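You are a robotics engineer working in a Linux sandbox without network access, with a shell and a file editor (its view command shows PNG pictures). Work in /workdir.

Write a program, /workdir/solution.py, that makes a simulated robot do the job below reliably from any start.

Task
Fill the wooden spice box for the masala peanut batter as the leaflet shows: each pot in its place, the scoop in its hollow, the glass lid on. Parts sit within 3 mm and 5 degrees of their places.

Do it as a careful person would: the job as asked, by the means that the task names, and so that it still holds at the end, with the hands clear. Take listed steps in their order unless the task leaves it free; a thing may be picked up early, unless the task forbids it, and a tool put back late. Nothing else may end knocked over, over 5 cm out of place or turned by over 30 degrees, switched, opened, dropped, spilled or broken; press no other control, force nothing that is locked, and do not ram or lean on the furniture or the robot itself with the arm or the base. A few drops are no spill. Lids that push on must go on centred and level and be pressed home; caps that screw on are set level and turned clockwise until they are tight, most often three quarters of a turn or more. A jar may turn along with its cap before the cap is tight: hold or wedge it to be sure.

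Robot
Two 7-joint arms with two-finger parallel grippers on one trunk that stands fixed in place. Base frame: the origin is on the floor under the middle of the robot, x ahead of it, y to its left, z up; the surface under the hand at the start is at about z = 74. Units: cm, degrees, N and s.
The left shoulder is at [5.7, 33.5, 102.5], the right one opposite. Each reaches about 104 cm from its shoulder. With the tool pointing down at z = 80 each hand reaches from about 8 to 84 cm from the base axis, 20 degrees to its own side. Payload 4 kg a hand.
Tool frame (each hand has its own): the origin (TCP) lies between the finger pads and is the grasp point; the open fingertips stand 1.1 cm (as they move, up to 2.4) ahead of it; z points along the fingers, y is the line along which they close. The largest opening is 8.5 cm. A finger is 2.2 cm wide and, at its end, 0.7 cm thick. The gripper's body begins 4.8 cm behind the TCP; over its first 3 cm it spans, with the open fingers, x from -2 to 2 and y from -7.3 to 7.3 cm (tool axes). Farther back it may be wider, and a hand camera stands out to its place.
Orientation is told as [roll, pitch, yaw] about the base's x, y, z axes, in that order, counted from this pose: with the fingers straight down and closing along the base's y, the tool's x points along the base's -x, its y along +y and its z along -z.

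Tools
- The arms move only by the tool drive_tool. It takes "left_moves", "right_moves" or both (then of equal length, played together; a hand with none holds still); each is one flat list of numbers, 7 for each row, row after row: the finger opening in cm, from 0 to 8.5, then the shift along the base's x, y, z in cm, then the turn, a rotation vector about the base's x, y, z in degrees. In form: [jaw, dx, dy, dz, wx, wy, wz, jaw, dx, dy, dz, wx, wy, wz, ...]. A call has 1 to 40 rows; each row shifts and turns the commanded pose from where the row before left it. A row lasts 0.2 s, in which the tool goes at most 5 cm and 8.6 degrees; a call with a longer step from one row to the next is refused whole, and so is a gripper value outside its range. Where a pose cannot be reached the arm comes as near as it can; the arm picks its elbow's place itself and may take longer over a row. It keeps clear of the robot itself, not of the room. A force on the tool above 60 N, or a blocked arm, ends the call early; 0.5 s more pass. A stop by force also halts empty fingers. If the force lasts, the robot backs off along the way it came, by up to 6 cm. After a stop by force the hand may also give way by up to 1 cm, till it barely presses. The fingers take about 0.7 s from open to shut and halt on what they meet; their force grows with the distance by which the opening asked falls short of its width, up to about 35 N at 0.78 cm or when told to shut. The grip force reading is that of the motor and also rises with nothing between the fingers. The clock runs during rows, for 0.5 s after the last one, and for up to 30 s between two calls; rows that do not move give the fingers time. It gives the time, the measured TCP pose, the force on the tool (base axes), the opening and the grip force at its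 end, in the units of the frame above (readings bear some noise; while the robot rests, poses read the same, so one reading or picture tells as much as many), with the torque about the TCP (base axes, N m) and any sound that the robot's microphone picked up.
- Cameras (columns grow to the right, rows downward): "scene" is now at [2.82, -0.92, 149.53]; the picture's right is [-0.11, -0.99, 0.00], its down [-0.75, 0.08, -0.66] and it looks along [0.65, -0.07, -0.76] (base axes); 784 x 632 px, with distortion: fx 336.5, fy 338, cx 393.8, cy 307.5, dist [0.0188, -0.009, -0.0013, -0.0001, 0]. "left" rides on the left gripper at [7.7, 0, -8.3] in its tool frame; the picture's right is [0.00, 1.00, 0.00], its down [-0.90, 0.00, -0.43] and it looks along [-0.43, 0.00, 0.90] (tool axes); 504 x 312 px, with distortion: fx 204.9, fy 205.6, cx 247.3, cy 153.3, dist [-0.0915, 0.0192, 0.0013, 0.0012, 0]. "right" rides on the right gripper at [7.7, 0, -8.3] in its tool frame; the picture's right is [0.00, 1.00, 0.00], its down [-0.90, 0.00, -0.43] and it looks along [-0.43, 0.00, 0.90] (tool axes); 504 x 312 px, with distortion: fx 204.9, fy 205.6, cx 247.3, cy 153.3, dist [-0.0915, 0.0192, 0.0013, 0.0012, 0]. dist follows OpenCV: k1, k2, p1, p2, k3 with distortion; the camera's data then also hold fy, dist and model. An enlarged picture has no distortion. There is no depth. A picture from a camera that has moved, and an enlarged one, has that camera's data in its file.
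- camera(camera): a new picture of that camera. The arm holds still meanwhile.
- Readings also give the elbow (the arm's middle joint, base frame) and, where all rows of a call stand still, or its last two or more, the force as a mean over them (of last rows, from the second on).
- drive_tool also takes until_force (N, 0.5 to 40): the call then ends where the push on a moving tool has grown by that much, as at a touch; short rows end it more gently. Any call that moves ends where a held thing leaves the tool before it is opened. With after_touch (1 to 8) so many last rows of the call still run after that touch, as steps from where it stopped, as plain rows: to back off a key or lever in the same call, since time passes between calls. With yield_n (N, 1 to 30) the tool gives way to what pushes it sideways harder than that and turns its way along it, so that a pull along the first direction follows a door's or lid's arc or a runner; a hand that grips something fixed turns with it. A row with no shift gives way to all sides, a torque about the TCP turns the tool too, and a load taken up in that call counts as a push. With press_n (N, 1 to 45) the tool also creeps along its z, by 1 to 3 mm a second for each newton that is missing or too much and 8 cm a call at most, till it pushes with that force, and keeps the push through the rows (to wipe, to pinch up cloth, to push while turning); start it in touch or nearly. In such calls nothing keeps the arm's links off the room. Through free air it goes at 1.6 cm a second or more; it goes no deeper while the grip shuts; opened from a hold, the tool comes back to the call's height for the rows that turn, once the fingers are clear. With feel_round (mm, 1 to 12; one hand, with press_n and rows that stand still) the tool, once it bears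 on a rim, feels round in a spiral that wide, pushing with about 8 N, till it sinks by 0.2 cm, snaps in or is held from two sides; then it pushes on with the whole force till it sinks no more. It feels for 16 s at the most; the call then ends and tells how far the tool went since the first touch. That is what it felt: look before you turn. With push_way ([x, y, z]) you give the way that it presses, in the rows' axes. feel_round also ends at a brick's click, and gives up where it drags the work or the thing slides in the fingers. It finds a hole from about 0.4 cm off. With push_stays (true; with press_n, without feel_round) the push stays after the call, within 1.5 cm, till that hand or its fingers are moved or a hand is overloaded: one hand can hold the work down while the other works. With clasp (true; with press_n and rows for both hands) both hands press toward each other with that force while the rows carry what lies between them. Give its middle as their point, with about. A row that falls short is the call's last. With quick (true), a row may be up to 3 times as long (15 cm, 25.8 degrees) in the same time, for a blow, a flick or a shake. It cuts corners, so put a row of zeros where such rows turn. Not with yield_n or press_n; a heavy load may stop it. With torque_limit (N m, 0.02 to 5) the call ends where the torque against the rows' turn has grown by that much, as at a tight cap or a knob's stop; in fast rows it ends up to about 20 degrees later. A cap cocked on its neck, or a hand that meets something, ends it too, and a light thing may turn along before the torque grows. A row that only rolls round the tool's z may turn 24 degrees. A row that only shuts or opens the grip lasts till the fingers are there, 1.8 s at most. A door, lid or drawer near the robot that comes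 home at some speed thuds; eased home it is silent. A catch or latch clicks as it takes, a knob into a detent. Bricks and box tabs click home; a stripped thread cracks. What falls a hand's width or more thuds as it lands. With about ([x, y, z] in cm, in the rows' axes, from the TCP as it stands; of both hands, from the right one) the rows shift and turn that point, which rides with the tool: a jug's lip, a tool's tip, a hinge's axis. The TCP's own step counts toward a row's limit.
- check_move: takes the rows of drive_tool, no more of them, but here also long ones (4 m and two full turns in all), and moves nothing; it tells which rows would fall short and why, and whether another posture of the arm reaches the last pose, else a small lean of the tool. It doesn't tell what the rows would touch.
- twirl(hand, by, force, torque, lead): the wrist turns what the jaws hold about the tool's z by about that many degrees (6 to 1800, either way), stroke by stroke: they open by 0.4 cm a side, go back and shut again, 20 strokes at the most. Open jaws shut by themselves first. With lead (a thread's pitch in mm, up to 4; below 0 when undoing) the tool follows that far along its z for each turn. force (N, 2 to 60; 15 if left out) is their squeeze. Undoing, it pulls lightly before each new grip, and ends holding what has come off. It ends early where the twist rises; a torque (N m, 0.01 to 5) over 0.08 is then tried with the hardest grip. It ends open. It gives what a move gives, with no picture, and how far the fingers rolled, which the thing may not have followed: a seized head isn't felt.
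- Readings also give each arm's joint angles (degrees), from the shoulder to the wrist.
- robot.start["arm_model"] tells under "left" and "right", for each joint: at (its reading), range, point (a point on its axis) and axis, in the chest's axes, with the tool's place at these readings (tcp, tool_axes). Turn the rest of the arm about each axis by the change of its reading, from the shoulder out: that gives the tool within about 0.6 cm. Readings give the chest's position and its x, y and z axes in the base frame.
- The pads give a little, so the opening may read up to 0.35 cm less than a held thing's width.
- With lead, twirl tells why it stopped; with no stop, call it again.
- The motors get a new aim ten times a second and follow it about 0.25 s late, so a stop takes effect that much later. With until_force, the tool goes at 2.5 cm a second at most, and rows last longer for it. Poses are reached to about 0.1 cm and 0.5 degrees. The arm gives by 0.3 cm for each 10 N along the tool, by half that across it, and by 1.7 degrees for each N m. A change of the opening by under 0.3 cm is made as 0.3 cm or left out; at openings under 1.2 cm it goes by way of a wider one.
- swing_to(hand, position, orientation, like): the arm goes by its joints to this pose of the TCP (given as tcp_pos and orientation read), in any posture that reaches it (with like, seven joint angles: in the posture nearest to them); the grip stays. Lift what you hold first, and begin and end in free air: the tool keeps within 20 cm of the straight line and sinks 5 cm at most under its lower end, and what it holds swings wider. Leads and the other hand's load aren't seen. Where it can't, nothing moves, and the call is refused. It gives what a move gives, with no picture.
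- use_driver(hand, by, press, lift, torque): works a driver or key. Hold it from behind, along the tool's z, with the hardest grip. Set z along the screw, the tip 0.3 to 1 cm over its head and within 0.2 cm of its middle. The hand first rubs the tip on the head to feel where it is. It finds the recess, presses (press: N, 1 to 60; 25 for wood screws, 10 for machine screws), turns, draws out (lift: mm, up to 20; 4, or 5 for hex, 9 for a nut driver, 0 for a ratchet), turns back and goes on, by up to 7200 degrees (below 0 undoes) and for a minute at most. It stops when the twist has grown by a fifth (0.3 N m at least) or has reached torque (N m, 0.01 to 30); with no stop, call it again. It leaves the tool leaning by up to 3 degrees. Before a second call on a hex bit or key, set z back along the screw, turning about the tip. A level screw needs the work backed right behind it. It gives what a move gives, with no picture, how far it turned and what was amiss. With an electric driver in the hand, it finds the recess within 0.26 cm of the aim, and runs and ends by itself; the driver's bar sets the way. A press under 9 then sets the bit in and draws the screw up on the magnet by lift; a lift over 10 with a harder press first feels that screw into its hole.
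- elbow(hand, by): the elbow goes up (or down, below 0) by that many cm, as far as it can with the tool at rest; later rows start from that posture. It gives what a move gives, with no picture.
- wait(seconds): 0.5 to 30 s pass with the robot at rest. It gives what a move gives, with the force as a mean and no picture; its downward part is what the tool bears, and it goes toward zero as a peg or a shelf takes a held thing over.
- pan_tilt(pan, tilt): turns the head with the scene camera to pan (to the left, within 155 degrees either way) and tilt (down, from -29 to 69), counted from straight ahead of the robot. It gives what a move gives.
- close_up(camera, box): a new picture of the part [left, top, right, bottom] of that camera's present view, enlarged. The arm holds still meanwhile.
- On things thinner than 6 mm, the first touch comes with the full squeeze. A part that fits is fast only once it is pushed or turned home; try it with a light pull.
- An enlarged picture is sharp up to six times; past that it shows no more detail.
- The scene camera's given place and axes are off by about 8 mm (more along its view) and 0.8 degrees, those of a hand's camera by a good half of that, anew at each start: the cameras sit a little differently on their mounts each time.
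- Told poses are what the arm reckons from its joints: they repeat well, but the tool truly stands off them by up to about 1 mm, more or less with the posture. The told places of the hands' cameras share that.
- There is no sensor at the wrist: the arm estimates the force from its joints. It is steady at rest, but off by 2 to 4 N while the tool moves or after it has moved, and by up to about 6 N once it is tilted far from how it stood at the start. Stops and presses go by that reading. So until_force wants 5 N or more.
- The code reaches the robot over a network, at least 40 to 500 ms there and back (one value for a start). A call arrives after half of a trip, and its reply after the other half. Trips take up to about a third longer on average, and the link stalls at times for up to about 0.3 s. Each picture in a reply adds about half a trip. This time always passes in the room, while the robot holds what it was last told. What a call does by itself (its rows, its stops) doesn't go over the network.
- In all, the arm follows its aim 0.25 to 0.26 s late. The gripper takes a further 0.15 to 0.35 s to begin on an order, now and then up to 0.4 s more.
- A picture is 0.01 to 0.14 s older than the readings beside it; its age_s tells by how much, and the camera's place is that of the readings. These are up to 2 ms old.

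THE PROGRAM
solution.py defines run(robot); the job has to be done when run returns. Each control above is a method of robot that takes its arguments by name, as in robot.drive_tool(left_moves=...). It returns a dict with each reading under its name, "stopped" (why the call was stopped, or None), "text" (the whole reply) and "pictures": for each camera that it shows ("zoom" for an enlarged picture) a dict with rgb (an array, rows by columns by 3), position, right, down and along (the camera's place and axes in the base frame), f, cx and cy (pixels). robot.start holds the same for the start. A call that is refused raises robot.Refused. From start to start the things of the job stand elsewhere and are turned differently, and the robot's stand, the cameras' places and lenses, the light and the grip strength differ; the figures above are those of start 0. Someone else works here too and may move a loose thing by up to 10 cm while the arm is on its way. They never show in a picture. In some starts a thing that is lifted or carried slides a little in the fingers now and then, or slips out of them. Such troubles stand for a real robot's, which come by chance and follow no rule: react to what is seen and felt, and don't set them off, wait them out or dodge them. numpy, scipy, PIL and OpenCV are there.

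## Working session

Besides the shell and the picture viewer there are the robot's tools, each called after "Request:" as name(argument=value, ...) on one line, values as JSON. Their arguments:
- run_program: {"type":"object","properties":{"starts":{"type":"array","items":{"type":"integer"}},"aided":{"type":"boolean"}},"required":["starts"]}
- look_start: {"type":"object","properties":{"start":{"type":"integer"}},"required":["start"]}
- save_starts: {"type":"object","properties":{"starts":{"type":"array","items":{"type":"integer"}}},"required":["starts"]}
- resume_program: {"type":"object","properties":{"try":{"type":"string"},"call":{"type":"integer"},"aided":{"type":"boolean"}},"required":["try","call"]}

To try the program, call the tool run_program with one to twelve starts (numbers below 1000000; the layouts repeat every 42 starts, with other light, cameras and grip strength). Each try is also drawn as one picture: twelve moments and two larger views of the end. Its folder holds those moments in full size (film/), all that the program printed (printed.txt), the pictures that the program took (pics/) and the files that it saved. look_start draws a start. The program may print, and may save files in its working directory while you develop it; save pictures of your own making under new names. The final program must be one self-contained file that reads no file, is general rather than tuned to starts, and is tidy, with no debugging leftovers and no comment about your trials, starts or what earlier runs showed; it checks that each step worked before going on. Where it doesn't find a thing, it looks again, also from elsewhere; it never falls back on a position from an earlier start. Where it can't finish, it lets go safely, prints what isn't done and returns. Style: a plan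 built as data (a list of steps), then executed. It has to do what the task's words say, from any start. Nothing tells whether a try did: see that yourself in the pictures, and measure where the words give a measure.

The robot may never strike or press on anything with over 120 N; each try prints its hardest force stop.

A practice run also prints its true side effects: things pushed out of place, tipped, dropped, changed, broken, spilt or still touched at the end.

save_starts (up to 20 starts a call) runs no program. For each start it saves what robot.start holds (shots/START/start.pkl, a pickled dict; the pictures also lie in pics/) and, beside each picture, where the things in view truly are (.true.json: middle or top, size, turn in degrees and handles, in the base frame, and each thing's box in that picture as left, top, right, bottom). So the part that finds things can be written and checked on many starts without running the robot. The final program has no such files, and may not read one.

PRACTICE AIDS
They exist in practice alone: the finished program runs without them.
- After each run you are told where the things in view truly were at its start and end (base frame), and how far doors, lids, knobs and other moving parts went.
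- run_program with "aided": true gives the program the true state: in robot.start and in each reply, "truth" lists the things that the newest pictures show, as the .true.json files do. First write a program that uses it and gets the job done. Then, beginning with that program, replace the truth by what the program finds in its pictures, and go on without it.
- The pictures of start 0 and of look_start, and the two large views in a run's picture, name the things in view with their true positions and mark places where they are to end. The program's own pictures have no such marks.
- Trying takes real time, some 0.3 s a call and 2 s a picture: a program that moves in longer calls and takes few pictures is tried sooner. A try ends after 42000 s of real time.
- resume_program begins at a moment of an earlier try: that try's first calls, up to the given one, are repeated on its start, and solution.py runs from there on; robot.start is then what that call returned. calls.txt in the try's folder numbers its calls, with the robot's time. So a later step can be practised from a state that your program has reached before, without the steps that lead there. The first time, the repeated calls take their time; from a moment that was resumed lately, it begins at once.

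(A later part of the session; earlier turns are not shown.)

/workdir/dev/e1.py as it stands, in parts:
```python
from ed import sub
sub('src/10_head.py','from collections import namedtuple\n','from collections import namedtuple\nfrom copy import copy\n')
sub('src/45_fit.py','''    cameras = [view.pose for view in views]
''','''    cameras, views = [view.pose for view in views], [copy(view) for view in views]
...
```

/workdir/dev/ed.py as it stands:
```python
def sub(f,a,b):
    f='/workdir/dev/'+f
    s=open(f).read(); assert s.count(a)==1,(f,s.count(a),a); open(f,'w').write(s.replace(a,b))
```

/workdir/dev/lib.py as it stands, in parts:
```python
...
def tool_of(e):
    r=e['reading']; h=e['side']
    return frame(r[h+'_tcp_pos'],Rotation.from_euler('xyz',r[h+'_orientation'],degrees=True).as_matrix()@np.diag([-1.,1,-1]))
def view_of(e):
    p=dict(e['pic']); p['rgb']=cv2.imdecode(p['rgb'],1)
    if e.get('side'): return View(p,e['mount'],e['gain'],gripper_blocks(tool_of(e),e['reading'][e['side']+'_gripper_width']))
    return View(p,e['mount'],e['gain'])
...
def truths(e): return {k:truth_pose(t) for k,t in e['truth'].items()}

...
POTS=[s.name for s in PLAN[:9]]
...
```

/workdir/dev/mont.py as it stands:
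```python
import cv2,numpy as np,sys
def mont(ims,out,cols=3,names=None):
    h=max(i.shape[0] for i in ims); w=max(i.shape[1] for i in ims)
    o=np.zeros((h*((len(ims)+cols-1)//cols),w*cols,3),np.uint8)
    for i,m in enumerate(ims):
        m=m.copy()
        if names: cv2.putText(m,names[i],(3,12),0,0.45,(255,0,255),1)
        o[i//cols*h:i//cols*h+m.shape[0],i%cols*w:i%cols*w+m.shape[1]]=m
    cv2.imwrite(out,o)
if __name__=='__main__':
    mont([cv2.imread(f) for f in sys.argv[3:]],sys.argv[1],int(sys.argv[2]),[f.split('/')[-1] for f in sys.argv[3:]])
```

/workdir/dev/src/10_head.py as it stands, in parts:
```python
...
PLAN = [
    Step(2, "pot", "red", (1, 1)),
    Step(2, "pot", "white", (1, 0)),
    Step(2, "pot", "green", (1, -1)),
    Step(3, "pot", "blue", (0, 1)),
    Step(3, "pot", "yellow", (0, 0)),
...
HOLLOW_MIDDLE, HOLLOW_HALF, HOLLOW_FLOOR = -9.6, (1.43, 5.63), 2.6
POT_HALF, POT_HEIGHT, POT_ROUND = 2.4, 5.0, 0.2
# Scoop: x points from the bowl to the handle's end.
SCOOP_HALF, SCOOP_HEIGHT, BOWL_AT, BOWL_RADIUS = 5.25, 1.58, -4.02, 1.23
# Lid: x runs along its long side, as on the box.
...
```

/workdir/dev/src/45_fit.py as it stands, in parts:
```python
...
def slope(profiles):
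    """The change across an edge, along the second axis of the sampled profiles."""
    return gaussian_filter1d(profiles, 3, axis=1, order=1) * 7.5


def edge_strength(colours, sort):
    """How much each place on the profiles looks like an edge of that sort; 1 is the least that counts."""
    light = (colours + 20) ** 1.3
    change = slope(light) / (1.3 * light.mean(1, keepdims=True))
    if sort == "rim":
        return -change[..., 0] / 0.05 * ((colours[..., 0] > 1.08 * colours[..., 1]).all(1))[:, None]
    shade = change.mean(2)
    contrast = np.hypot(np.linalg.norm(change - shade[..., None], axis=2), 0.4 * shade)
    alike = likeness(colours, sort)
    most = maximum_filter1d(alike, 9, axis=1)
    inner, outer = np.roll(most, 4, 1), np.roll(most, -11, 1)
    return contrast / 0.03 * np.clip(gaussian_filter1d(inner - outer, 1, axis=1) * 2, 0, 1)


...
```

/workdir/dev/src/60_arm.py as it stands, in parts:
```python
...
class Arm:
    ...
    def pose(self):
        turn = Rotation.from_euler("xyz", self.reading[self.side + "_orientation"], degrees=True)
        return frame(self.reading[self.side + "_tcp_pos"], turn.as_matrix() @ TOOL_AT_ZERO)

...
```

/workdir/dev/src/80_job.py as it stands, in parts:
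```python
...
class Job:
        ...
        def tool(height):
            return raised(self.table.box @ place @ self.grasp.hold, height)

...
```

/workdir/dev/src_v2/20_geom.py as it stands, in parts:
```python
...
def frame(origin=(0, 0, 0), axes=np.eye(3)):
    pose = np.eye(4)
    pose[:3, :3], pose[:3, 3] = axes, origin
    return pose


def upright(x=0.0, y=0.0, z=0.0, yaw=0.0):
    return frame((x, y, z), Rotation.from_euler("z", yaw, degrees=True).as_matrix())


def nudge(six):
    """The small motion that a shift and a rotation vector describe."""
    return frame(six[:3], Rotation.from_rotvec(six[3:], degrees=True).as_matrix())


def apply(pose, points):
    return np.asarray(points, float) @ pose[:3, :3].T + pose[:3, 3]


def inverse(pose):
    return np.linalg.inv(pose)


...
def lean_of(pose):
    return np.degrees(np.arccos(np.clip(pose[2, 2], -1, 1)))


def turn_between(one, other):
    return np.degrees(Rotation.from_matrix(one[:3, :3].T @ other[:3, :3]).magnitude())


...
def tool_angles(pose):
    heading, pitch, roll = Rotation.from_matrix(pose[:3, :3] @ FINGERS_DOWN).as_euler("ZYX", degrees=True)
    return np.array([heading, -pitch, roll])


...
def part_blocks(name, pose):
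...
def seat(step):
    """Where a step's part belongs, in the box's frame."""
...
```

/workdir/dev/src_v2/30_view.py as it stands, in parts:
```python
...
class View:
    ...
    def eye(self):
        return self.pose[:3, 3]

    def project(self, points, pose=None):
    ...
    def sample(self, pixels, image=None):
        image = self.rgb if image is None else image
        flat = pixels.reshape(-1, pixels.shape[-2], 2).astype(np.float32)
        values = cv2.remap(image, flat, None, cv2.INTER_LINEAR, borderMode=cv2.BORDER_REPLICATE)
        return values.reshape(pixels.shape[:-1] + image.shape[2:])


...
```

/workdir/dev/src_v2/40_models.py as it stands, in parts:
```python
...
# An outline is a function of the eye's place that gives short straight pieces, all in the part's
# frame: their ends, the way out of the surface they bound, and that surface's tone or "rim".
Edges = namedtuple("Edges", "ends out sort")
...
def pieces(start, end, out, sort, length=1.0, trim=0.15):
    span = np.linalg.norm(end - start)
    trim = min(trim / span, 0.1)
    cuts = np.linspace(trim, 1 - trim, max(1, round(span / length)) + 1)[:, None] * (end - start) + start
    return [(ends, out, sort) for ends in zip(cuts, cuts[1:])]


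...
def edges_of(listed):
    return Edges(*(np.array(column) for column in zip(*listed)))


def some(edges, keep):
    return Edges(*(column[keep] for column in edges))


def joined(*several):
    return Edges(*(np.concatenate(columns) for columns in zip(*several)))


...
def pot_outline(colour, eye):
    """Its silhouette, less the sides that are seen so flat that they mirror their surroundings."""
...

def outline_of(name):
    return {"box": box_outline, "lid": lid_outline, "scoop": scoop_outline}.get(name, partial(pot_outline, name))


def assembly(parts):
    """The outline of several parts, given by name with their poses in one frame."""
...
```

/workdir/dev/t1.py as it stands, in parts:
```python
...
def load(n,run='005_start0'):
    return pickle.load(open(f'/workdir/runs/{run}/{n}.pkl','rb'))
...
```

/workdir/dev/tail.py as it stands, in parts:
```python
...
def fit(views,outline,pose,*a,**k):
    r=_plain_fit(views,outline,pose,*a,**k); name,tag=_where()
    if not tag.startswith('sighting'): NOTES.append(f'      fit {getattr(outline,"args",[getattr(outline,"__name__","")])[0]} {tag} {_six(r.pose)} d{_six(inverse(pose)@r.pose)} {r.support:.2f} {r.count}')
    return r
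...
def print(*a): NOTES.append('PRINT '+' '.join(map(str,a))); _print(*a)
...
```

View /tmp/v.png

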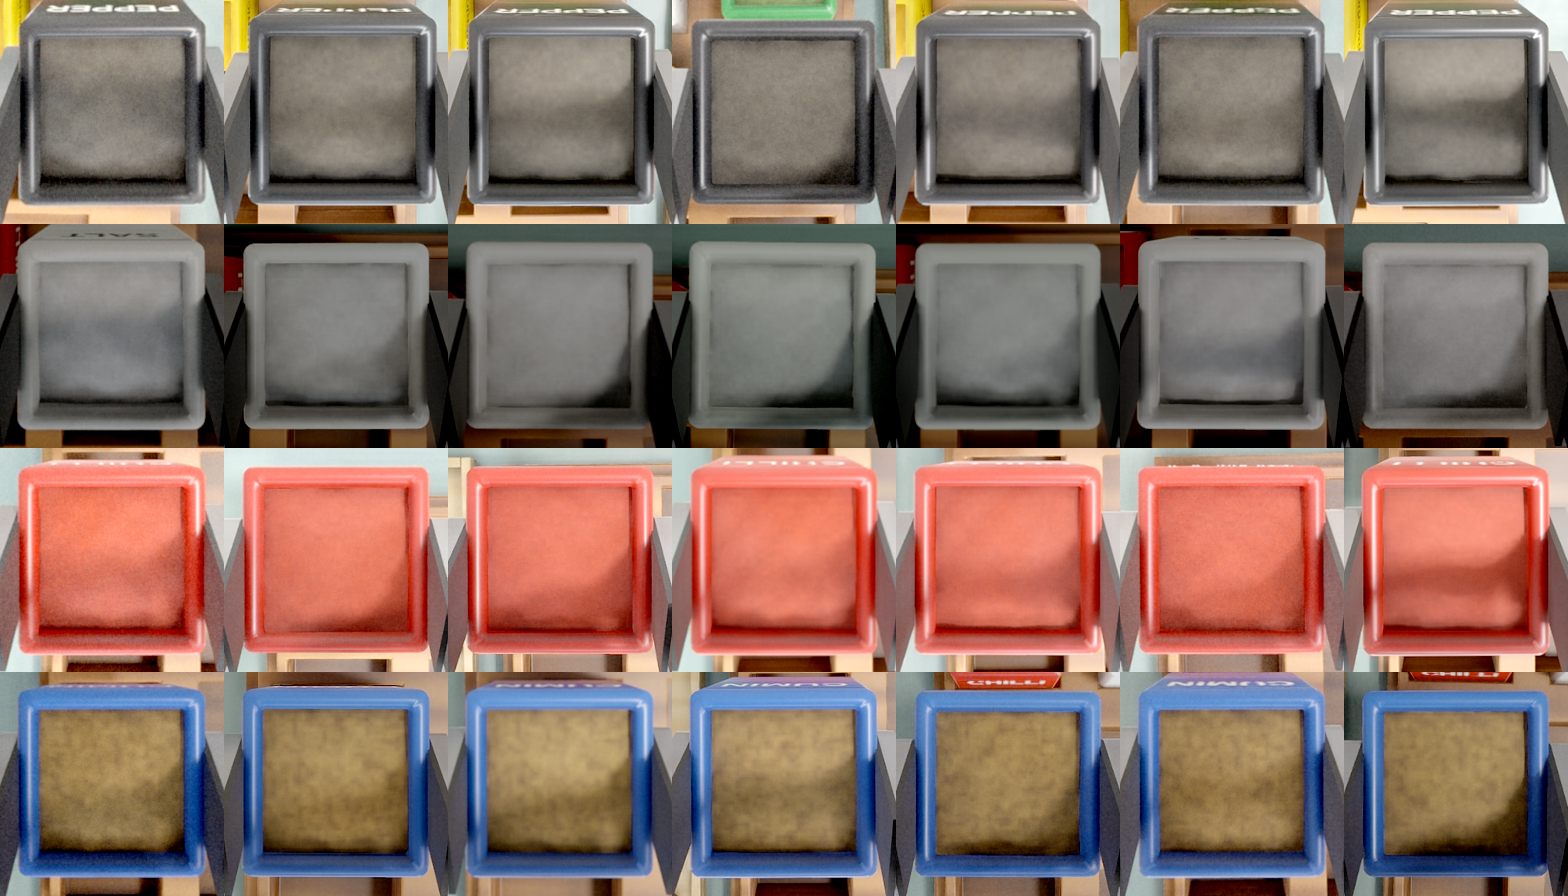

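```bash
cd /workdir/dev; cat > k3.py <<'EOF'
from lib import *
import lib
from scipy.ndimage import grey_opening
from multiprocessing import Pool
D=[d for d in pickle.load(open('H.pkl','rb')) if d['name'] in POTS]
old_strength=lib.edge_strength
PAR=dict(shade=.5,open=15,sides=0,w=1.92,wo=1.95,z=4.5)
for a in sys.argv[1:]: k,x=a.split('='); PAR[k]=float(x)
def edge_strength(colours,sort):
    if sort!='spice': return old_strength(colours,sort)
    if PAR['open']: colours=grey_opening(colours,size=(1,int(PAR['open']),1))
    change=slope(np.log(colours+10)); shade=change.mean(2)
    return (np.linalg.norm(change-shade[...,None],axis=2)-PAR['shade']*shade)/.03
lib.edge_strength=edge_strength
def held_outline(colour,eye):
    listed=[]
    for sx,sy in((1,0),(0,1),(-1,0),(0,-1)):
        out=np.array([sx,sy,0.]); along=np.array([-sy,sx,0])*1.8
        c=out*PAR['wo']+(0,0,4.8) if eye@out>PAR['wo'] else out*PAR['w']+(0,0,PAR['z'])
        listed+=pieces(c-along,c+along,-out,'spice',.9)
    E=pot_outline(colour,eye)
    if not PAR['sides']: E=some(E,np.abs(E.out[:,1])<.5)
    return joined(E,edges_of(listed))
def one(d):
    e=d['zoom']; n=d['name']; v=view_of(e); tool=tool_of(e); g=tool@inverse(d['take']['hold']); t=e['truth'][n]
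    f=fit([v],partial(held_outline,n),g,(.5,.2,.7,.3,4,1),(.5,.25,.12))
    H=upright(yaw=tool_angles(tool)[0]); err=(apply(f.pose,(0,0,2.5))-t['centre'])@H[:3,:3]; lean=f.pose[:3,2]@H[:3,:3]
    return n,d['run'],d['i'],t['tilt'],*err,np.degrees(np.arcsin(lean[0])),f.support,tool_angles(tool)[1],e['side']
if __name__=='__main__':
    with Pool(2) as P: R=P.map(one,D)
    ok=[r for r in R if r[3]==0]
    for n in POTS+['all']:
        A=np.array([r[4:9] for r in ok if n in(r[0],'all')]); print(f'{n:7s}',len(A),'mean',A.mean(0),'sd',A.std(0),'max',np.abs(A[:,:4]).max(0),'minsup',A[:,4].min().round(2))
    if len(sys.argv)==1:
      for r in R:
        if r[3]>0 and r[3]<10: print(r[:4],np.array(r[4:9]))
EOF
python k3.py; python k3.py open=0 | tail -10
```

```text
red     13 mean [ 0.07  0.01  0.17 -1.12  0.88] sd [0.18 0.06 0.15 1.87 0.09] max [0.47 0.12 0.39 4.9 ] minsup 0.71
white   15 mean [ 0.05 -0.01  0.1  -0.82  0.99] sd [0.1  0.05 0.06 0.9  0.03] max [0.3  0.09 0.2  2.38] minsup 0.88
green   12 mean [ 0.04 -0.03  0.05 -1.26  0.99] sd [0.07 0.05 0.04 0.42 0.04] max [0.22 0.12 0.13 1.87] minsup 0.86
blue    12 mean [ 0.01  0.04  0.01 -0.54  1.  ] sd [0.07 0.06 0.05 0.66 0.  ] max [0.13 0.14 0.08 1.51] minsup 1.0
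yellow  11 mean [ 0.05  0.01  0.09 -1.51  0.95] sd [0.1  0.04 0.14 1.14 0.06] max [0.26 0.06 0.38 3.93] minsup 0.81
black   12 mean [ 0.25  0.03  0.48 -1.49  0.7 ] sd [0.16 0.16 0.19 3.93 0.07] max [0.5 0.5 0.9 5.5] minsup 0.58
pink    9 mean [ 0.04 -0.03  0.07 -0.67  0.99] sd [0.13 0.06 0.05 0.69 0.02] max [0.25 0.11 0.14 1.61] minsup 0.96
purple  7 mean [ 0.03  0.09 -0.01 -0.49  1.  ] sd [0.09 0.05 0.04 0.91 0.  ] max [0.16 0.15 0.06 1.85] minsup 1.0
orange  9 mean [ 0.06  0.02 -0.03 -0.32  1.  ] sd [0.08 0.09 0.06 0.95 0.  ] max [0.14 0.13 0.12 1.8 ] minsup 1.0
all     100 mean [ 0.07  0.01  0.11 -0.95  0.94] sd [0.14 0.09 0.18 1.73 0.11] max [0.5 0.5 0.9 5.5] minsup 0.58
('red', '011_start44', 24, 1) [ 0.1  -0.05  0.09 -0.97  0.86]
('pink', '011_start44', 75, 1) [ 0.11 -0.11  0.09 -0.13  0.92]
('blue', '011_start52', 43, 1) [ 0.15  0.07 -0.11 -1.14  1.  ]
('yellow', '011_start52', 52, 1) [ 0.05 -0.07 -0.02 -0.36  1.  ]
('pink', '011_start52', 66, 1) [-0.28 -0.11 -0.2   2.62  0.96]
('red', '012_start10', 22, 3) [ 0.01  0.06  0.29 -2.5   0.81]
('red', '012_start10', 24, 2) [-0.07  0.06  0.09 -0.93  0.73]
('white', '012_start10', 32, 1) [ 0.06  0.09  0.11 -1.83  0.96]
('white', '012_start10', 34, 1) [ 0.11  0.13  0.17 -1.62  0.85]
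('green', '012_start10', 55, 1) [ 0.09 -0.05  0.12 -1.83  0.9 ]
('blue', '012_start10', 60, 1) [ 0.01  0.06 -0.01 -0.97  1.  ]
('yellow', '012_start10', 67, 1) [ 0.03  0.12  0.05 -1.04  0.88]
('yellow', '012_start10', 69, 1) [ 0.02  0.12  0.04 -0.6   0.88]
('black', '012_start10', 78, 6) [ 0.43 -0.04  0.62 -0.49  0.81]
('black', '012_start10', 80, 6) [0.39 0.04 0.56 0.15 0.81]
('yellow', '012_start43', 50, 1) [-0.04 -0.   -0.02 -1.81  1.  ]
('green', '012_start45', 38, 1) [ 0.27 -0.11  0.09 -1.1   1.  ]
('blue', '012_start45', 46, 1) [0.16 0.09 0.03 0.78 1.  ]
('blue', '012_start45', 48, 2) [ 0.1   0.05  0.08 -0.78  1.  ]
('yellow', '012_start45', 53, 3) [ 0.25 -0.08  0.32 -1.99  0.73]
('yellow', '012_start45', 55, 2) [ 0.34 -0.03  0.32 -2.43  0.77]
('green', '012_start48', 36, 1) [ 0.13  0.    0.18 -2.43  1.  ]
('green', '012_start48', 38, 1) [ 0.05  0.05  0.13 -1.6   0.86]
('black', '012_start48', 57, 1) [ 0.45  0.02  0.6  -5.66  0.81]
('purple', '012_start48', 71, 1) [ 0.03 -0.07  0.12 -1.48  1.  ]
('purple', '012_start48', 73, 1) [ 0.04 -0.1   0.04 -1.82  1.  ]
('white', '012_start63', 38, 1) [ 0.01  0.04  0.15 -0.04  0.96]
('black', '012_start63', 76, 1) [0.53 0.06 0.94 6.02 0.67]
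('pink', '012_start63', 83, 1) [ 0.06  0.01  0.02 -0.52  1.  ]
('purple', '012_start63', 90, 1) [ 0.04 -0.06 -0.03 -0.19  1.  ]
('orange', '012_start63', 97, 1) [ 0.07 -0.04  0.01  0.22  1.  ]
red     13 mean [ 0.18  0.05  0.53 -1.28  0.79] sd [0.16 0.07 0.19 2.53 0.06] max [0.49 0.19 1.09 4.3 ] minsup 0.67
white   15 mean [ 0.05 -0.01  0.11 -0.78  0.99] sd [0.1  0.05 0.06 0.91 0.03] max [0.3  0.09 0.2  2.36] minsup 0.88
green   12 mean [ 0.14 -0.    0.2  -2.65  0.97] sd [0.16 0.06 0.22 2.01 0.07] max [0.52 0.13 0.52 5.79] minsup 0.76
blue    12 mean [ 0.    0.04  0.01 -0.53  1.  ] sd [0.07 0.06 0.05 0.66 0.  ] max [0.13 0.14 0.08 1.5 ] minsup 1.0
yellow  11 mean [ 0.15  0.06  0.37 -1.71  0.83] sd [0.09 0.06 0.18 1.62 0.08] max [0.28 0.12 0.53 4.24] minsup 0.73
black   12 mean [ 0.36  0.02  0.64 -2.68  0.73] sd [0.12 0.09 0.16 1.37 0.07] max [0.58 0.25 0.82 4.13] minsup 0.54
pink    9 mean [ 0.04 -0.03  0.07 -0.62  0.99] sd [0.13 0.06 0.05 0.69 0.02] max [0.25 0.11 0.15 1.56] minsup 0.96
purple  7 mean [ 0.03  0.09 -0.01 -0.46  1.  ] sd [0.09 0.05 0.04 0.88 0.  ] max [0.15 0.15 0.06 1.73] minsup 1.0
orange  9 mean [ 0.08  0.03  0.   -0.43  0.96] sd [0.09 0.1  0.07 0.76 0.11] max [0.21 0.14 0.16 1.74] minsup 0.65
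all     100 mean [ 0.12  0.02  0.23 -1.3   0.91] sd [0.16 0.08 0.27 1.7  0.12] max [0.58 0.25 1.09 5.79] minsup 0.54
```

```bash
cd /workdir/dev; cat > k4.py <<'EOF'
from lib import *
D=pickle.load(open('H.pkl','rb')); rows=[]
for n in('black','red','yellow','white'):
  pan=[np.full((230,390,3),255,np.uint8) for _ in range(4)]; seen=set()
  for d in D:
    e=d['zoom']
    if d['name']!=n or e['truth'][n]['tilt']>0 or d['run'] in seen or len(seen)>3: continue
    seen.add(d['run']); v=view_of(e); g=tool_of(e)@inverse(d['take']['hold'])
    p=fit([v],outline_of(n),g,(.1,.1,.05,.2,.3,.7),(.25,.12)).pose
    for k,(sx,sy) in enumerate(((1,0),(0,1),(-1,0),(0,-1))):
        s=np.arange(1.3,2.6,.01); t=np.linspace(-.5,.5,15)+(.6 if sy else 0)
        P=np.stack([sx*s[:,None]+abs(sy)*t,sy*s[:,None]+abs(sx)*t,np.full((len(s),15),4.8)],-1)
        c=np.log(v.sample(v.project(apply(p,P))).mean(1)+5); c-=c[:20].mean(0)
        for ch,col in enumerate(((0,0,255),(0,160,0),(255,0,0))):
            cv2.polylines(pan[k],[np.stack([np.arange(130)*3,115-c[:,ch]*120],1).astype(np.int32)],False,col,1,cv2.LINE_AA)
        for x in (1.8,2.0,2.2,2.4): cv2.line(pan[k],(int((x-1.3)*300),0),(int((x-1.3)*300),230),(180,180,180))
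        cv2.putText(pan[k],f'{n} {sx},{sy}',(3,15),0,.5,(0,0,0))
  rows.append(np.hstack(pan))
cv2.imwrite('/tmp/v.png',np.vstack(rows))
EOF
python k4.py
```

```text
(no output)
```

View /tmp/v.png

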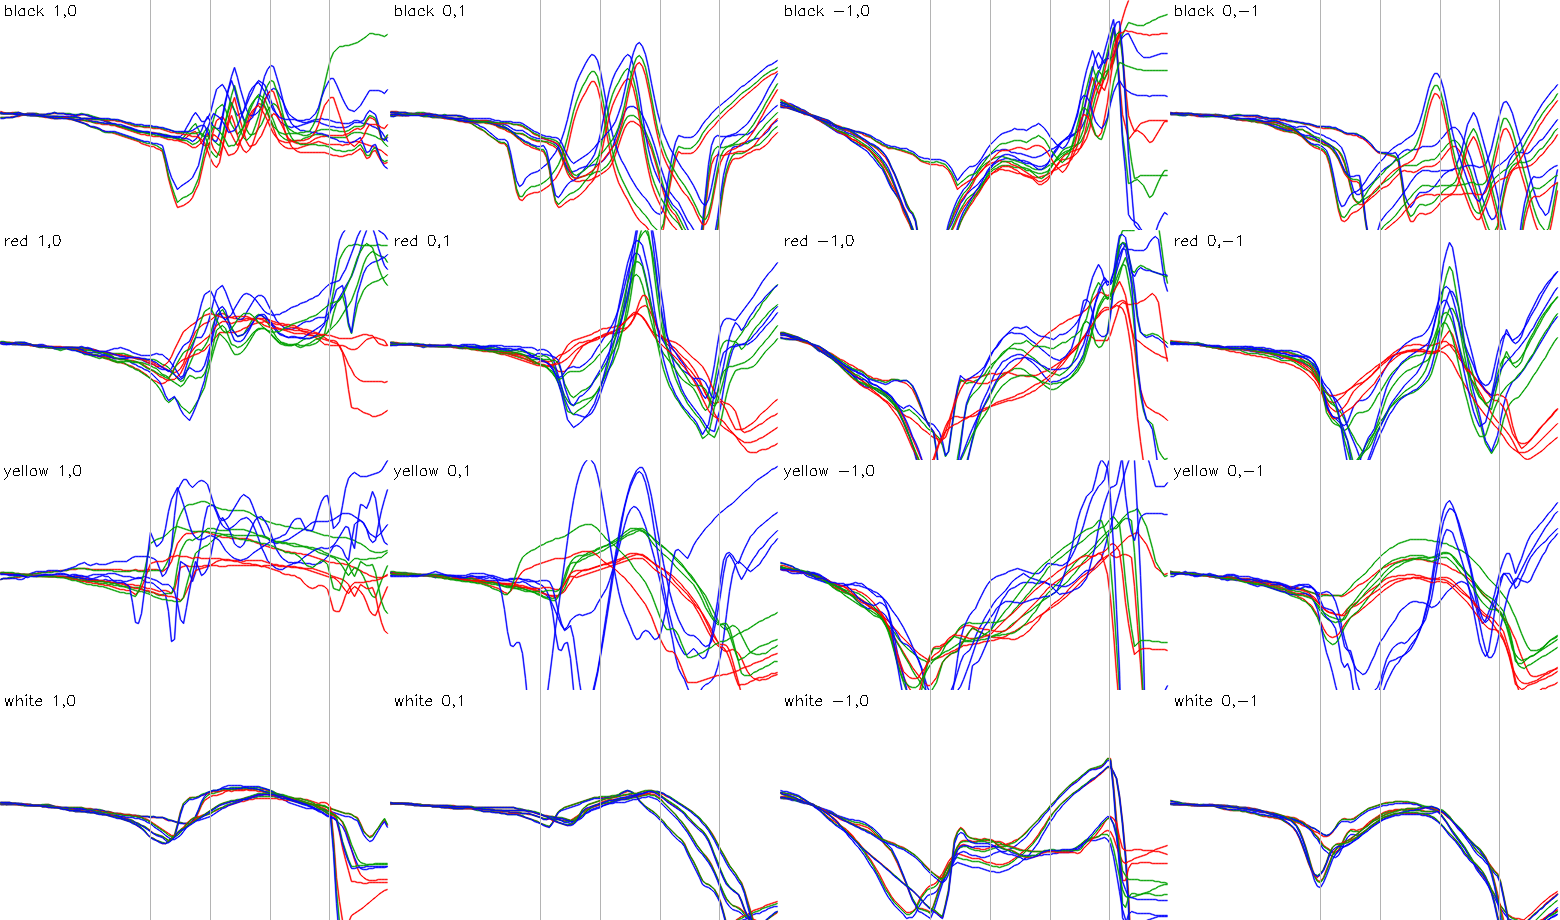

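```bash
cd /workdir/dev; python - <<'EOF'
s=open('k3.py').read()
a=s.index("    if PAR['open']"); b=s.index("lib.edge_strength=edge")
s=s[:a]+'''    light=np.log(colours+PAR['add']); tint=light-light.mean(2,keepdims=True)
    tint=gaussian_filter1d(tint,2,axis=1)
    off=np.linalg.norm(tint-tint[:,-8:].mean(1,keepdims=True),axis=2)
    still=np.exp(-(np.maximum.accumulate(off[:,::-1],axis=1)[:,::-1]/PAR['tol'])**2)
    still=np.roll(still,-int(PAR['back']),1)
    change=slope(light); shade=change.mean(2)
    return np.hypot(np.linalg.norm(change-shade[...,None],axis=2),PAR['shade']*shade)/.03*still
'''+s[b:]
s=s.replace("PAR=dict(","PAR=dict(add=10,tol=.08,back=8,near=1,fine=.12,")
s=s.replace("        listed+=pieces","        if PAR['near'] or sx>-1: listed+=pieces")
s=s.replace("(.5,.25,.12))","(.5,.25,PAR['fine']))")
open('k3.py','w').write(s)
EOF
python k3.py near=1; for a in "near=0" "near=0 tol=.05" "near=0 add=25 tol=.05" "near=0 back=12" "near=0 shade=.2" "near=0 sides=1"; do echo $a; python k3.py $a | grep -E "^(black|all|red)"; done
```

```text
red     13 mean [ 0.01 -0.01 -0.03 -0.09  0.96] sd [0.11 0.07 0.04 1.   0.04] max [0.23 0.11 0.09 2.53] minsup 0.9
white   15 mean [ 0.07  0.03  0.17 -0.18  0.92] sd [0.17 0.06 0.33 1.48 0.07] max [0.63 0.18 1.37 4.12] minsup 0.77
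green   12 mean [ 0.01 -0.03 -0.01 -0.91  0.97] sd [0.07 0.05 0.04 0.4  0.04] max [0.19 0.11 0.11 1.44] minsup 0.86
blue    12 mean [-0.03  0.05 -0.08 -0.27  1.  ] sd [0.07 0.06 0.05 0.62 0.  ] max [0.14 0.14 0.15 1.08] minsup 1.0
yellow  11 mean [ 0.04  0.   -0.04 -2.    0.93] sd [0.05 0.05 0.06 0.74 0.06] max [0.12 0.1  0.15 3.25] minsup 0.81
black   12 mean [ 0.02 -0.01  0.02  0.18  0.94] sd [0.1  0.07 0.04 0.73 0.06] max [0.2  0.11 0.1  1.37] minsup 0.86
pink    9 mean [ 0.04 -0.03  0.03 -0.77  0.97] sd [0.09 0.07 0.06 0.3  0.04] max [0.17 0.1  0.15 1.19] minsup 0.9
purple  7 mean [ 0.01  0.09 -0.06 -0.19  1.  ] sd [0.09 0.05 0.04 0.96 0.  ] max [0.13 0.15 0.11 1.47] minsup 1.0
orange  9 mean [ 0.03  0.03 -0.08  0.44  1.  ] sd [0.08 0.09 0.05 0.97 0.  ] max [0.12 0.13 0.16 1.57] minsup 1.0
all     100 mean [ 0.02  0.01  0.   -0.42  0.96] sd [0.1  0.07 0.16 1.12 0.05] max [0.63 0.18 1.37 4.12] minsup 0.77
near=0
red     13 mean [ 0.01 -0.01 -0.02  0.06  0.97] sd [0.11 0.07 0.04 0.82 0.03] max [0.23 0.11 0.09 1.47] minsup 0.91
black   12 mean [ 0.01 -0.01  0.02  0.47  0.99] sd [0.1  0.07 0.04 0.75 0.03] max [0.2  0.11 0.1  1.69] minsup 0.94
all     100 mean [ 0.01  0.01  0.   -0.13  0.98] sd [0.11 0.07 0.15 1.12 0.05] max [0.66 0.18 1.35 3.22] minsup 0.73
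near=0 tol=.05
red     13 mean [-0.01 -0.01 -0.05  0.13  0.95] sd [0.11 0.07 0.05 0.97 0.04] max [0.22 0.11 0.16 1.49] minsup 0.86
black   12 mean [ 0.   -0.01  0.    0.12  0.99] sd [0.1  0.07 0.05 0.53 0.02] max [0.2  0.11 0.1  1.03] minsup 0.94
all     100 mean [-0.    0.01 -0.02 -0.06  0.97] sd [0.11 0.07 0.16 1.15 0.05] max [0.66 0.18 1.35 3.82] minsup 0.73
near=0 add=25 tol=.05
red     13 mean [-0.02 -0.   -0.06  0.41  0.93] sd [0.11 0.07 0.06 0.94 0.04] max [0.22 0.11 0.18 1.75] minsup 0.82
black   12 mean [ 0.   -0.01  0.01  0.29  0.99] sd [0.1  0.07 0.05 0.67 0.03] max [0.2  0.11 0.1  1.51] minsup 0.94
all     100 mean [-0.    0.01 -0.01 -0.02  0.97] sd [0.11 0.07 0.16 1.1  0.05] max [0.66 0.18 1.35 3.19] minsup 0.73
near=0 back=12
red     13 mean [-0.   -0.01 -0.02  0.8   0.97] sd [0.1  0.07 0.04 0.58 0.04] max [0.21 0.11 0.09 1.85] minsup 0.86
black   12 mean [0.06 0.01 0.1  0.01 0.97] sd [0.11 0.07 0.13 1.69 0.05] max [0.23 0.17 0.35 2.96] minsup 0.88
all     100 mean [ 0.02  0.01  0.02 -0.14  0.98] sd [0.11 0.07 0.16 1.19 0.05] max [0.66 0.18 1.35 3.23] minsup 0.73
near=0 shade=.2
red     13 mean [ 0.02 -0.01 -0.02 -0.29  0.98] sd [0.11 0.07 0.04 1.13 0.03] max [0.22 0.11 0.08 2.41] minsup 0.94
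black   12 mean [ 0.03 -0.01  0.04 -0.33  0.99] sd [0.09 0.07 0.05 0.36 0.03] max [0.2  0.11 0.12 0.92] minsup 0.94
all     100 mean [ 0.01  0.01  0.   -0.22  0.95] sd [0.11 0.09 0.16 1.21 0.11] max [0.69 0.36 1.38 3.24] minsup 0.55
near=0 sides=1
red     13 mean [ 0.03 -0.01 -0.03 -0.58  0.98] sd [0.09 0.07 0.04 0.47 0.03] max [0.21 0.11 0.1  1.47] minsup 0.91
black   12 mean [ 0.02 -0.01  0.03  0.2   0.72] sd [0.1  0.07 0.04 0.71 0.04] max [0.21 0.12 0.1  1.38] minsup 0.63
all     100 mean [ 0.02  0.    0.01 -0.48  0.91] sd [0.1  0.07 0.15 0.89 0.11] max [0.63 0.18 1.31 3.74] minsup 0.59
```

```bash
cd /workdir/dev; cat > e2.py <<'EOF'
from ed import sub
sub('src/10_head.py','''POT_HALF, POT_HEIGHT, POT_ROUND = 2.4, 5.0, 0.2
''','''POT_HALF, POT_HEIGHT, POT_ROUND = 2.4, 5.0, 0.2
SPICE_HALF, SPICE_HEIGHT = 1.925, 4.5
''')
sub('src/40_models.py','''and that surface's tone or "rim".''','''and that surface's tone, "rim" or "spice".''')
sub('src/40_models.py','''def outline_of(name):''','''def open_pot_outline(colour, eye):
    """Its silhouette, and where its wall meets or hides the spice."""
    listed = []
    for out in np.array([(1.0, 0, 0), (0, 1, 0), (-1, 0, 0), (0, -1, 0)]):
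        centre = SPICE_HALF * out + (0, 0, POT_HEIGHT - POT_ROUND if eye @ out > SPICE_HALF else SPICE_HEIGHT)
        along = np.cross((0, 0, 1.8), out)
        listed += pieces(centre - along, centre + along, -out, "spice", 0.9)
    return joined(pot_outline(colour, eye), edges_of(listed))


def held_pot_outline(colour, eye):
    """The same, less what lies in the shade of the fingers and of the wall behind them."""
    edges = open_pot_outline(colour, eye)
    return some(edges, np.where(edges.sort == "spice", edges.out[:, 0] < 0.5, np.abs(edges.out[:, 1]) < 0.5))


def outline_of(name):''')
sub('src/45_fit.py','''    light = (colours + 20) ** 1.3
''','''    if sort == "spice":
        return spice_strength(colours)
    light = (colours + 20) ** 1.3
''')
sub('src/45_fit.py','''def edge_strength(colours, sort):''','''def spice_strength(colours):
    """The profiles end on the spice; a change counts only if the spice's tint lasts from there on."""
    light = np.log(colours + 10)
    tint = gaussian_filter1d(light - light.mean(2, keepdims=True), 2, axis=1)
    unlike = np.linalg.norm(tint - tint[:, -8:].mean(1, keepdims=True), axis=2)
    lasts = np.exp(-(np.maximum.accumulate(unlike[:, ::-1], axis=1)[:, ::-1] / 0.07) ** 2)
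    change = slope(light)
    shade = change.mean(2)
    contrast = np.hypot(np.linalg.norm(change - shade[..., None], axis=2), 0.5 * np.minimum(shade, 0))
    return contrast / 0.03 * np.roll(lasts, -8, 1)


def edge_strength(colours, sort):''')
EOF
python e2.py
cat > k5.py <<'EOF'
from lib import *
from multiprocessing import Pool
D=[d for d in pickle.load(open('H.pkl','rb')) if d['name'] in POTS and d['zoom']['truth'][d['name']]['tilt']<2]
STEP={s.name:s for s in PLAN}
PV={'held.7':(held_pot_outline,.7),'held1.5':(held_pot_outline,1.5),'held4':(held_pot_outline,4),'open1.5':(open_pot_outline,1.5),'open4':(open_pot_outline,4),'old':(pot_outline,1.2)}
BV={'flat':(.3,.3,.002,.002,.002,1),'z.1':(.3,.3,.1,.1,.1,1),'z.4':(.5,.5,.4,.1,.1,1),'free':(.5,.5,.4,1,1,1)}
def one(d):
    e=d['zoom']; n=d['name']; v=view_of(e); w=view_of(d['wide']); tool=tool_of(e); g=tool@inverse(d['take']['hold']); T=truths(e)
    H=upright(yaw=tool_angles(tool)[0])[:3,:3]; P={}; B={}
    for k,(o,p) in PV.items():
        f=fit([v],partial(o,n),g,(.4,.2,.5,.3,p,.7),(.4,.25,.12)); P[k]=((f.pose-T[n])[:3,3]@H,f.support)
    b0=d['wide']['loose']['box'].copy(); b0[2,3]=74
    c=apply(seat(STEP[n]),(0,0,2.6))
    for k,fr in BV.items():
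        f=fit([w],assembly({'box':np.eye(4),**e['seated']}),b0,fr,(.4,.25,.12),part_blocks(n,T[n])); B[k]=((apply(f.pose,c)-apply(T['box'],c))@H,f.support)
    return d['run'],n,T[n][2,3]<80,P,B
if __name__=='__main__':
    with Pool(2) as P: R=P.map(one,D)
    for low in(True,False):
      S=[r for r in R if r[2]==low and r[3]['held4'][1]>.8]; print('low',low,len(S))
      for k in PV: A=np.array([r[3][k][0] for r in S]); print(f'  pot {k:8s}',A.mean(0),A.std(0))
      for k in BV: A=np.array([r[4][k][0] for r in S]); print(f'  box {k:8s}',A.mean(0),A.std(0))
      for k in PV:
        print(f'  rel {k:8s}',' '.join(f"{b}:{A.mean(0)}{A.std(0)}" for b in BV for A in [np.array([r[3][k][0]-r[4][b][0] for r in S])[:,:2]]))
EOF
python k5.py
```

```text
low True 61
  pot held.7   [0.01 0.   0.02] [0.1  0.08 0.1 ]
  pot held1.5  [0.01 0.   0.03] [0.12 0.08 0.11]
  pot held4    [0.   0.   0.03] [0.15 0.08 0.11]
  pot open1.5  [0.02 0.   0.02] [0.09 0.07 0.09]
  pot open4    [0.03 0.   0.02] [0.1  0.07 0.09]
  pot old      [-0.01 -0.   -0.01] [0.11 0.08 0.12]
  box flat     [0.05 0.01 0.  ] [0.11 0.09 0.  ]
  box z.1      [0.05 0.01 0.04] [0.11 0.08 0.06]
  box z.4      [0.05 0.01 0.04] [0.11 0.08 0.06]
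  box free     [0.06 0.01 0.05] [0.11 0.09 0.07]
  rel held.7   flat:[-0.04 -0.  ][0.11 0.08] z.1:[-0.05 -0.  ][0.11 0.06] z.4:[-0.05 -0.  ][0.11 0.06] free:[-0.05 -0.01][0.11 0.07]
  rel held1.5  flat:[-0.04 -0.  ][0.12 0.08] z.1:[-0.04 -0.  ][0.12 0.06] z.4:[-0.04 -0.  ][0.12 0.06] free:[-0.05 -0.01][0.12 0.07]
  rel held4    flat:[-0.05 -0.  ][0.14 0.08] z.1:[-0.05 -0.  ][0.14 0.06] z.4:[-0.05 -0.  ][0.14 0.06] free:[-0.05 -0.01][0.14 0.07]
  rel open1.5  flat:[-0.03 -0.  ][0.1  0.08] z.1:[-0.03 -0.  ][0.1  0.06] z.4:[-0.03 -0.  ][0.1  0.06] free:[-0.04 -0.01][0.1  0.07]
  rel open4    flat:[-0.02 -0.  ][0.1  0.08] z.1:[-0.03 -0.  ][0.09 0.06] z.4:[-0.03 -0.  ][0.09 0.06] free:[-0.03 -0.01][0.1  0.07]
  rel old      flat:[-0.06 -0.01][0.12 0.08] z.1:[-0.06 -0.01][0.12 0.07] z.4:[-0.06 -0.01][0.12 0.07] free:[-0.06 -0.01][0.12 0.07]
low False 63
  pot held.7   [ 0.02 -0.    0.02] [0.09 0.07 0.1 ]
  pot held1.5  [0.02 0.   0.02] [0.1  0.07 0.11]
  pot held4    [ 0.02 -0.    0.03] [0.13 0.07 0.12]
  pot open1.5  [ 0.04 -0.    0.02] [0.09 0.07 0.09]
  pot open4    [ 0.05 -0.    0.03] [0.09 0.07 0.1 ]
  pot old      [ 0.01 -0.01  0.  ] [0.09 0.07 0.1 ]
  box flat     [0.05 0.03 0.  ] [0.12 0.12 0.  ]
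  box z.1      [0.05 0.03 0.04] [0.11 0.12 0.06]
  box z.4      [0.05 0.03 0.04] [0.11 0.13 0.07]
  box free     [0.05 0.03 0.06] [0.11 0.13 0.08]
  rel held.7   flat:[-0.02 -0.03][0.12 0.11] z.1:[-0.03 -0.03][0.12 0.11] z.4:[-0.03 -0.03][0.11 0.12] free:[-0.03 -0.03][0.11 0.12]
  rel held1.5  flat:[-0.02 -0.03][0.12 0.11] z.1:[-0.03 -0.03][0.12 0.11] z.4:[-0.03 -0.03][0.12 0.12] free:[-0.03 -0.03][0.12 0.12]
  rel held4    flat:[-0.03 -0.03][0.14 0.11] z.1:[-0.03 -0.03][0.14 0.11] z.4:[-0.03 -0.03][0.14 0.12] free:[-0.03 -0.03][0.14 0.12]
  rel open1.5  flat:[-0.01 -0.03][0.11 0.11] z.1:[-0.01 -0.03][0.11 0.11] z.4:[-0.01 -0.03][0.11 0.12] free:[-0.02 -0.03][0.1  0.12]
  rel open4    flat:[ 0.01 -0.03][0.12 0.11] z.1:[ 0.   -0.03][0.12 0.11] z.4:[ 0.   -0.03][0.11 0.12] free:[ 0.   -0.03][0.11 0.12]
  rel old      flat:[-0.03 -0.04][0.11 0.12] z.1:[-0.04 -0.04][0.11 0.11] z.4:[-0.04 -0.04][0.11 0.12] free:[-0.04 -0.04][0.11 0.13]
```

```bash
cd /workdir/dev; python - <<'EOF'
from ed import sub
s=open('src/40_models.py').read(); a=s.index('def held_pot_outline'); b=s.index('def outline_of'); open('src/40_models.py','w').write(s[:a]+s[b:])
EOF
cat > k6.py <<'EOF'
from lib import *
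from multiprocessing import Pool
import time
D=[d for d in pickle.load(open('H.pkl','rb')) if d['name'] in POTS]
SLIDES=[(0,0,0),(0,0.7,0),(0.6,0,0),(-0.6,0,0),(0,0,12),(0,0,-12),(0,0,26),(0,0,-26)]
def measure(v,n,tool,hold):
    fits=[]
    for x,z,p in SLIDES:
        g=tool@nudge([x,0,z,0,0,0])@frame((0,0,1))@nudge([0,0,0,0,p,0])@frame((0,0,-1))@inverse(hold)
        fits.append(fit([v],partial(open_pot_outline,n),g,(.5,.2,.5,.3,5,.7),(.6,.4,.25,.12)))
    return fits
def one(d):
    rng=np.random.default_rng(d['i']); e=d['zoom']; n=d['name']; v=view_of(e); tool=tool_of(e); t=e['truth'][n]
    hold=d['take']['hold']@nudge([rng.normal(0,.2),0,-abs(rng.normal(0,.3)),0,rng.normal(0,2),0])
    t0=time.time(); F=measure(v,n,tool,hold); t0=time.time()-t0
    f=max(F,key=lambda f:f.support+.03*(f is F[0]))
    H=upright(yaw=tool_angles(tool)[0]); err=(apply(f.pose,(0,0,2.5))-t['centre'])@H[:3,:3]
    bad=[g.support for g in F if np.linalg.norm(apply(g.pose,(0,0,2.5))-t['centre'])>.45]
    return n,d['run'],d['i'],t['tilt'],err,lean_of(f.pose),f.support,max(bad,default=0),(inverse(f.pose)@tool)[1,3],e['side'],t0,F[0].support
if __name__=='__main__':
    with Pool(2) as P: R=P.map(one,D)
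    for r in R:
        if np.abs(r[4]).max()>.27 or abs(r[5]-r[3])>2.5 or r[6]-r[7]<.08: print(r[:4],r[4],np.round(r[5:8],2),round(r[11],2))
    for n in POTS: print(n,np.percentile([r[6] for r in R if r[0]==n],[0,10,50]),'bad',np.percentile([r[7] for r in R if r[0]==n],[50,100]))
    print('ysd',np.round([np.std([r[8] for r in R if r[1]==run and r[9]==s] or [0]) for run in sorted({r[1] for r in R}) for s in('left','right')],2),np.mean([r[10] for r in R]))
EOF
python k6.py
```

```text
('black', '011_start44', 66, 0) [ 0.01 -0.04  0.12] [0.26 0.55 0.56] 0.55
('black', '011_start44', 68, 0) [-1.02 -0.18 -0.13] [31.84  0.69  0.69] 0.56
('red', '011_start52', 22, 0) [ 0.11 -0.09 -0.07] [3.19 1.   0.64] 1.0
('white', '012_start10', 34, 1) [0.1  0.13 0.14] [1.24 0.75 0.71] 0.75
('black', '012_start10', 78, 6) [-0.61  0.    0.25] [26.95  0.58  0.58] 0.55
('black', '012_start10', 80, 6) [0.11 0.01 0.29] [5.61 0.68 0.64] 0.58
('black', '012_start10', 82, 38) [ 0.83 -0.04 -0.24] [8.64 0.64 0.66] 0.64
('black', '012_start10', 84, 38) [ 0.96 -0.04 -0.23] [7.07 0.63 0.63] 0.55
('black', '012_start10', 90, 45) [ 0.85 -0.06 -1.26] [5.21 0.55 0.55] 0.32
('black', '012_start10', 92, 45) [ 0.33 -0.07 -0.49] [24.45  0.53  0.53] 0.48
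('red', '012_start43', 22, 0) [0.01 0.07 0.06] [4.16 1.   0.78] 0.94
('yellow', '012_start43', 69, 13) [-0.07  0.01 -0.12] [6.13 0.9  0.61] 0.87
('black', '012_start45', 60, 0) [0.07 0.07 0.22] [3.99 0.78 0.74] 0.78
('black', '012_start45', 62, 0) [-0.01  0.07  0.25] [6.07 0.71 0.69] 0.67
('purple', '012_start45', 101, 25) [-0.25 -0.22 -0.34] [7.94 0.64 0.64] 0.64
('purple', '012_start45', 105, 26) [-0.15 -0.2  -0.33] [9.59 0.62 0.58] 0.62
('purple', '012_start45', 107, 26) [-1.   -0.23 -0.96] [12.81  0.61  0.61] 0.52
('purple', '012_start45', 111, 23) [ 0.05 -0.27  0.  ] [25.56  0.69  0.66] 0.59
('purple', '012_start45', 117, 26) [ 0.07 -0.15 -0.05] [28.6   0.71  0.47] 0.52
('purple', '012_start45', 119, 26) [ 0.23 -0.16 -0.  ] [16.69  0.6   0.55] 0.55
('purple', '012_start45', 123, 27) [-0.24 -0.17 -0.34] [0.48 0.61 0.56] 0.61
('purple', '012_start45', 125, 27) [-0.14 -0.23 -0.4 ] [7.25 0.61 0.61] 0.29
('blue', '012_start47', 47, 0) [ 0.09  0.03 -0.02] [1.93 1.   0.94] 1.0
('yellow', '012_start47', 52, 0) [ 0.08 -0.06 -0.02] [3.03 1.   0.47] 0.94
('black', '012_start47', 67, 0) [-0.02 -0.08  0.21] [0.15 0.58 0.56] 0.55
('black', '012_start47', 69, 0) [-0.19 -0.09  0.03] [3.24 0.65 0.53] 0.58
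('black', '012_start48', 57, 1) [0.1  0.01 0.17] [0.49 0.61 0.61] 0.61
('black', '012_start48', 59, 0) [0.07 0.   0.09] [1.28 0.65 0.58] 0.65
('black', '012_start63', 74, 0) [0.21 0.13 0.33] [2.14 0.58 0.55] 0.58
('black', '012_start63', 76, 1) [0.07 0.04 0.14] [0.2  0.61 0.58] 0.61
red [0.97 1.   1.  ] bad [0.74 0.87]
white [0.75 0.81 0.84] bad [0.65 0.74]
green [0.94 0.95 1.  ] bad [0.64 0.71]
blue [1. 1. 1.] bad [0.67 0.94]
yellow [0.87 0.87 0.97] bad [0.61 0.69]
black [0.53 0.55 0.62] bad [0.57 0.74]
pink [0.82 0.84 0.95] bad [0.48 0.72]
purple [0.6  0.61 0.97] bad [0.61 0.81]
orange [0.94 0.97 1.  ] bad [0.69 0.81]
ysd [0.01 0.06 0.02 0.01 0.03 0.02 0.01 0.03 0.02 0.03 0.01 0.05 0.01 0.05 0.03 0.04] 0.28293050890383514
```

```bash
cd /workdir/dev; cat > k7.py <<'EOF'
from lib import *
from multiprocessing import Pool
D=[d for d in pickle.load(open('H.pkl','rb')) if d['name'] in POTS]
def held(colour,eye):
    edges=open_pot_outline(colour,eye)
    return some(edges,np.where(edges.sort=="spice",edges.out[:,0]<0.5,np.abs(edges.out[:,1])<0.5))
def mixed(colour,eye): return held(colour,eye) if colour=='black' else open_pot_outline(colour,eye)
def nonear(colour,eye):
    edges=open_pot_outline(colour,eye)
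    return some(edges,np.where(edges.sort=="spice",edges.out[:,0]<0.5,(np.abs(edges.out[:,1])<0.5)|(colour!='black')))
SLIDES=[(0,0,0),(0,0.7,0),(0.6,0,0),(-0.6,0,0),(0,0,12),(0,0,-12),(0,0,26),(0,0,-26)]
def one(d):
    rng=np.random.default_rng(d['i']); e=d['zoom']; n=d['name']; v=view_of(e); tool=tool_of(e); t=e['truth'][n]; T=truths(e)[n]
    hold=d['take']['hold']@nudge([rng.normal(0,.2),0,-abs(rng.normal(0,.3)),0,0,0]); H=upright(yaw=tool_angles(tool)[0])[:3,:3]; out={}
    for o in(held,mixed,nonear):
        F=[fit([v],partial(o,n),tool@nudge([x,0,z+1,0,p,0])@frame((0,0,-1))@inverse(hold),(.5,.2,.5,.3,5,.7),(.6,.4,.25,.12)) for x,z,p in SLIDES]
        f=max(F,key=lambda f:f.support+.03*(f is F[0]))
        bad=max([g.support for g in F if np.linalg.norm(apply(g.pose,(0,0,2.5))-t['centre'])>.45],default=0)
        out[o.__name__]=(f,bad)
        g=tool@inverse(hold)
        for s in(.7,1.5):
            if turn_between(f.pose,g)<4:
                g2=g.copy(); g2[:3,3]+=apply(f.pose,(0,0,4.5))-apply(g,(0,0,4.5))
                out[o.__name__+str(s)]=(fit([v],partial(o,n),g2,(.5,.2,.5,.3,s,.7),(.2,.12)),bad)
            else: out[o.__name__+str(s)]=(f,bad)
    return n,d['run'],d['i'],t['tilt'],{k:((apply(f.pose,(0,0,2.5))-t['centre'])@H,(f.pose-T)[:3,3]@H,lean_of(f.pose),f.support,b) for k,(f,b) in out.items()}
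if __name__=='__main__':
    with Pool(2) as P: R=P.map(one,D)
    for k in R[0][4]:
        S=[r for r in R if r[3]==0]; A=np.array([r[4][k][1] for r in S]); 
        for run in {r[1] for r in S}: m=np.array([r[1]==run for r in S]); A[m]-=np.median(A[m],0)
        print(f'{k:10s} sd',A.std(0).round(3),'max',np.abs(A).max(0),'lean',np.percentile([r[4][k][2] for r in S],[50,95,100]),'lost',[(r[0][:3],r[3]) for r in R if r[3]<20 and np.abs(r[4][k][0]).max()>.3],'thin',sum(r[4][k][3]-r[4][k][4]<.1 for r in R if r[3]<20), 'tilted',np.array([r[4][k][2]-r[3] for r in R if 1<r[3]<20]).round(0) if k[-1] not in'75' else '')
EOF
python k7.py
```

```text
held       sd [0.18 0.07 0.12] max [0.99 0.18 0.51] lean [ 0.89  3.09 12.84] lost [('whi', 1), ('bla', 0), ('bla', 6), ('bla', 6), ('yel', 13), ('whi', 0), ('bla', 0), ('bla', 0)] thin 24 tilted [-2. -2. -5. -5. -5.  2. -1. -3.  1.  1. -1. -0.  1.  1. -2.  1. -0.  1. -1.]
held0.7    sd [0.14 0.07 0.11] max [0.97 0.18 0.5 ] lean [ 0.27  0.9  12.84] lost [('whi', 1), ('bla', 6), ('bla', 6), ('yel', 13), ('bla', 0), ('bla', 0)] thin 26 tilted 
held1.5    sd [0.15 0.07 0.12] max [0.99 0.18 0.5 ] lean [ 0.42  1.83 12.84] lost [('whi', 1), ('bla', 6), ('bla', 6), ('yel', 13), ('bla', 0), ('bla', 0)] thin 25 tilted 
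mixed      sd [0.14 0.07 0.11] max [0.93 0.18 0.46] lean [ 0.7   2.53 12.84] lost [('bla', 0), ('bla', 6), ('bla', 6), ('bla', 0), ('bla', 0)] thin 13 tilted [-1. -1. -5. -5. -4.  1.  0.  0. -0.  0.  1. -1.  1.  0. -2.  1. -1.  1. -2.]
mixed0.7   sd [0.11 0.07 0.1 ] max [0.96 0.18 0.48] lean [ 0.26  0.64 12.84] lost [('bla', 6), ('bla', 6), ('bla', 0), ('bla', 0)] thin 13 tilted 
mixed1.5   sd [0.12 0.07 0.11] max [0.96 0.18 0.47] lean [ 0.37  1.41 12.84] lost [('bla', 6), ('bla', 6), ('bla', 0), ('bla', 0)] thin 13 tilted 
nonear     sd [0.15 0.07 0.11] max [0.98 0.18 0.47] lean [ 0.56  3.66 12.84] lost [('bla', 0), ('bla', 6), ('bla', 6), ('bla', 0), ('bla', 0)] thin 15 tilted [-1. -1. -5. -5. -0.  1. -3.  1.  1.  1. -1. -0.  1.  0. -2.  1. -1.  1. -2.]
nonear0.7  sd [0.13 0.07 0.1 ] max [0.96 0.18 0.49] lean [ 0.27  0.91 12.84] lost [('bla', 6), ('bla', 6), ('bla', 0), ('bla', 0)] thin 15 tilted 
nonear1.5  sd [0.14 0.07 0.11] max [0.97 0.18 0.48] lean [ 0.34  1.83 12.84] lost [('bla', 6), ('bla', 6), ('bla', 0), ('bla', 0)] thin 15 tilted 
```

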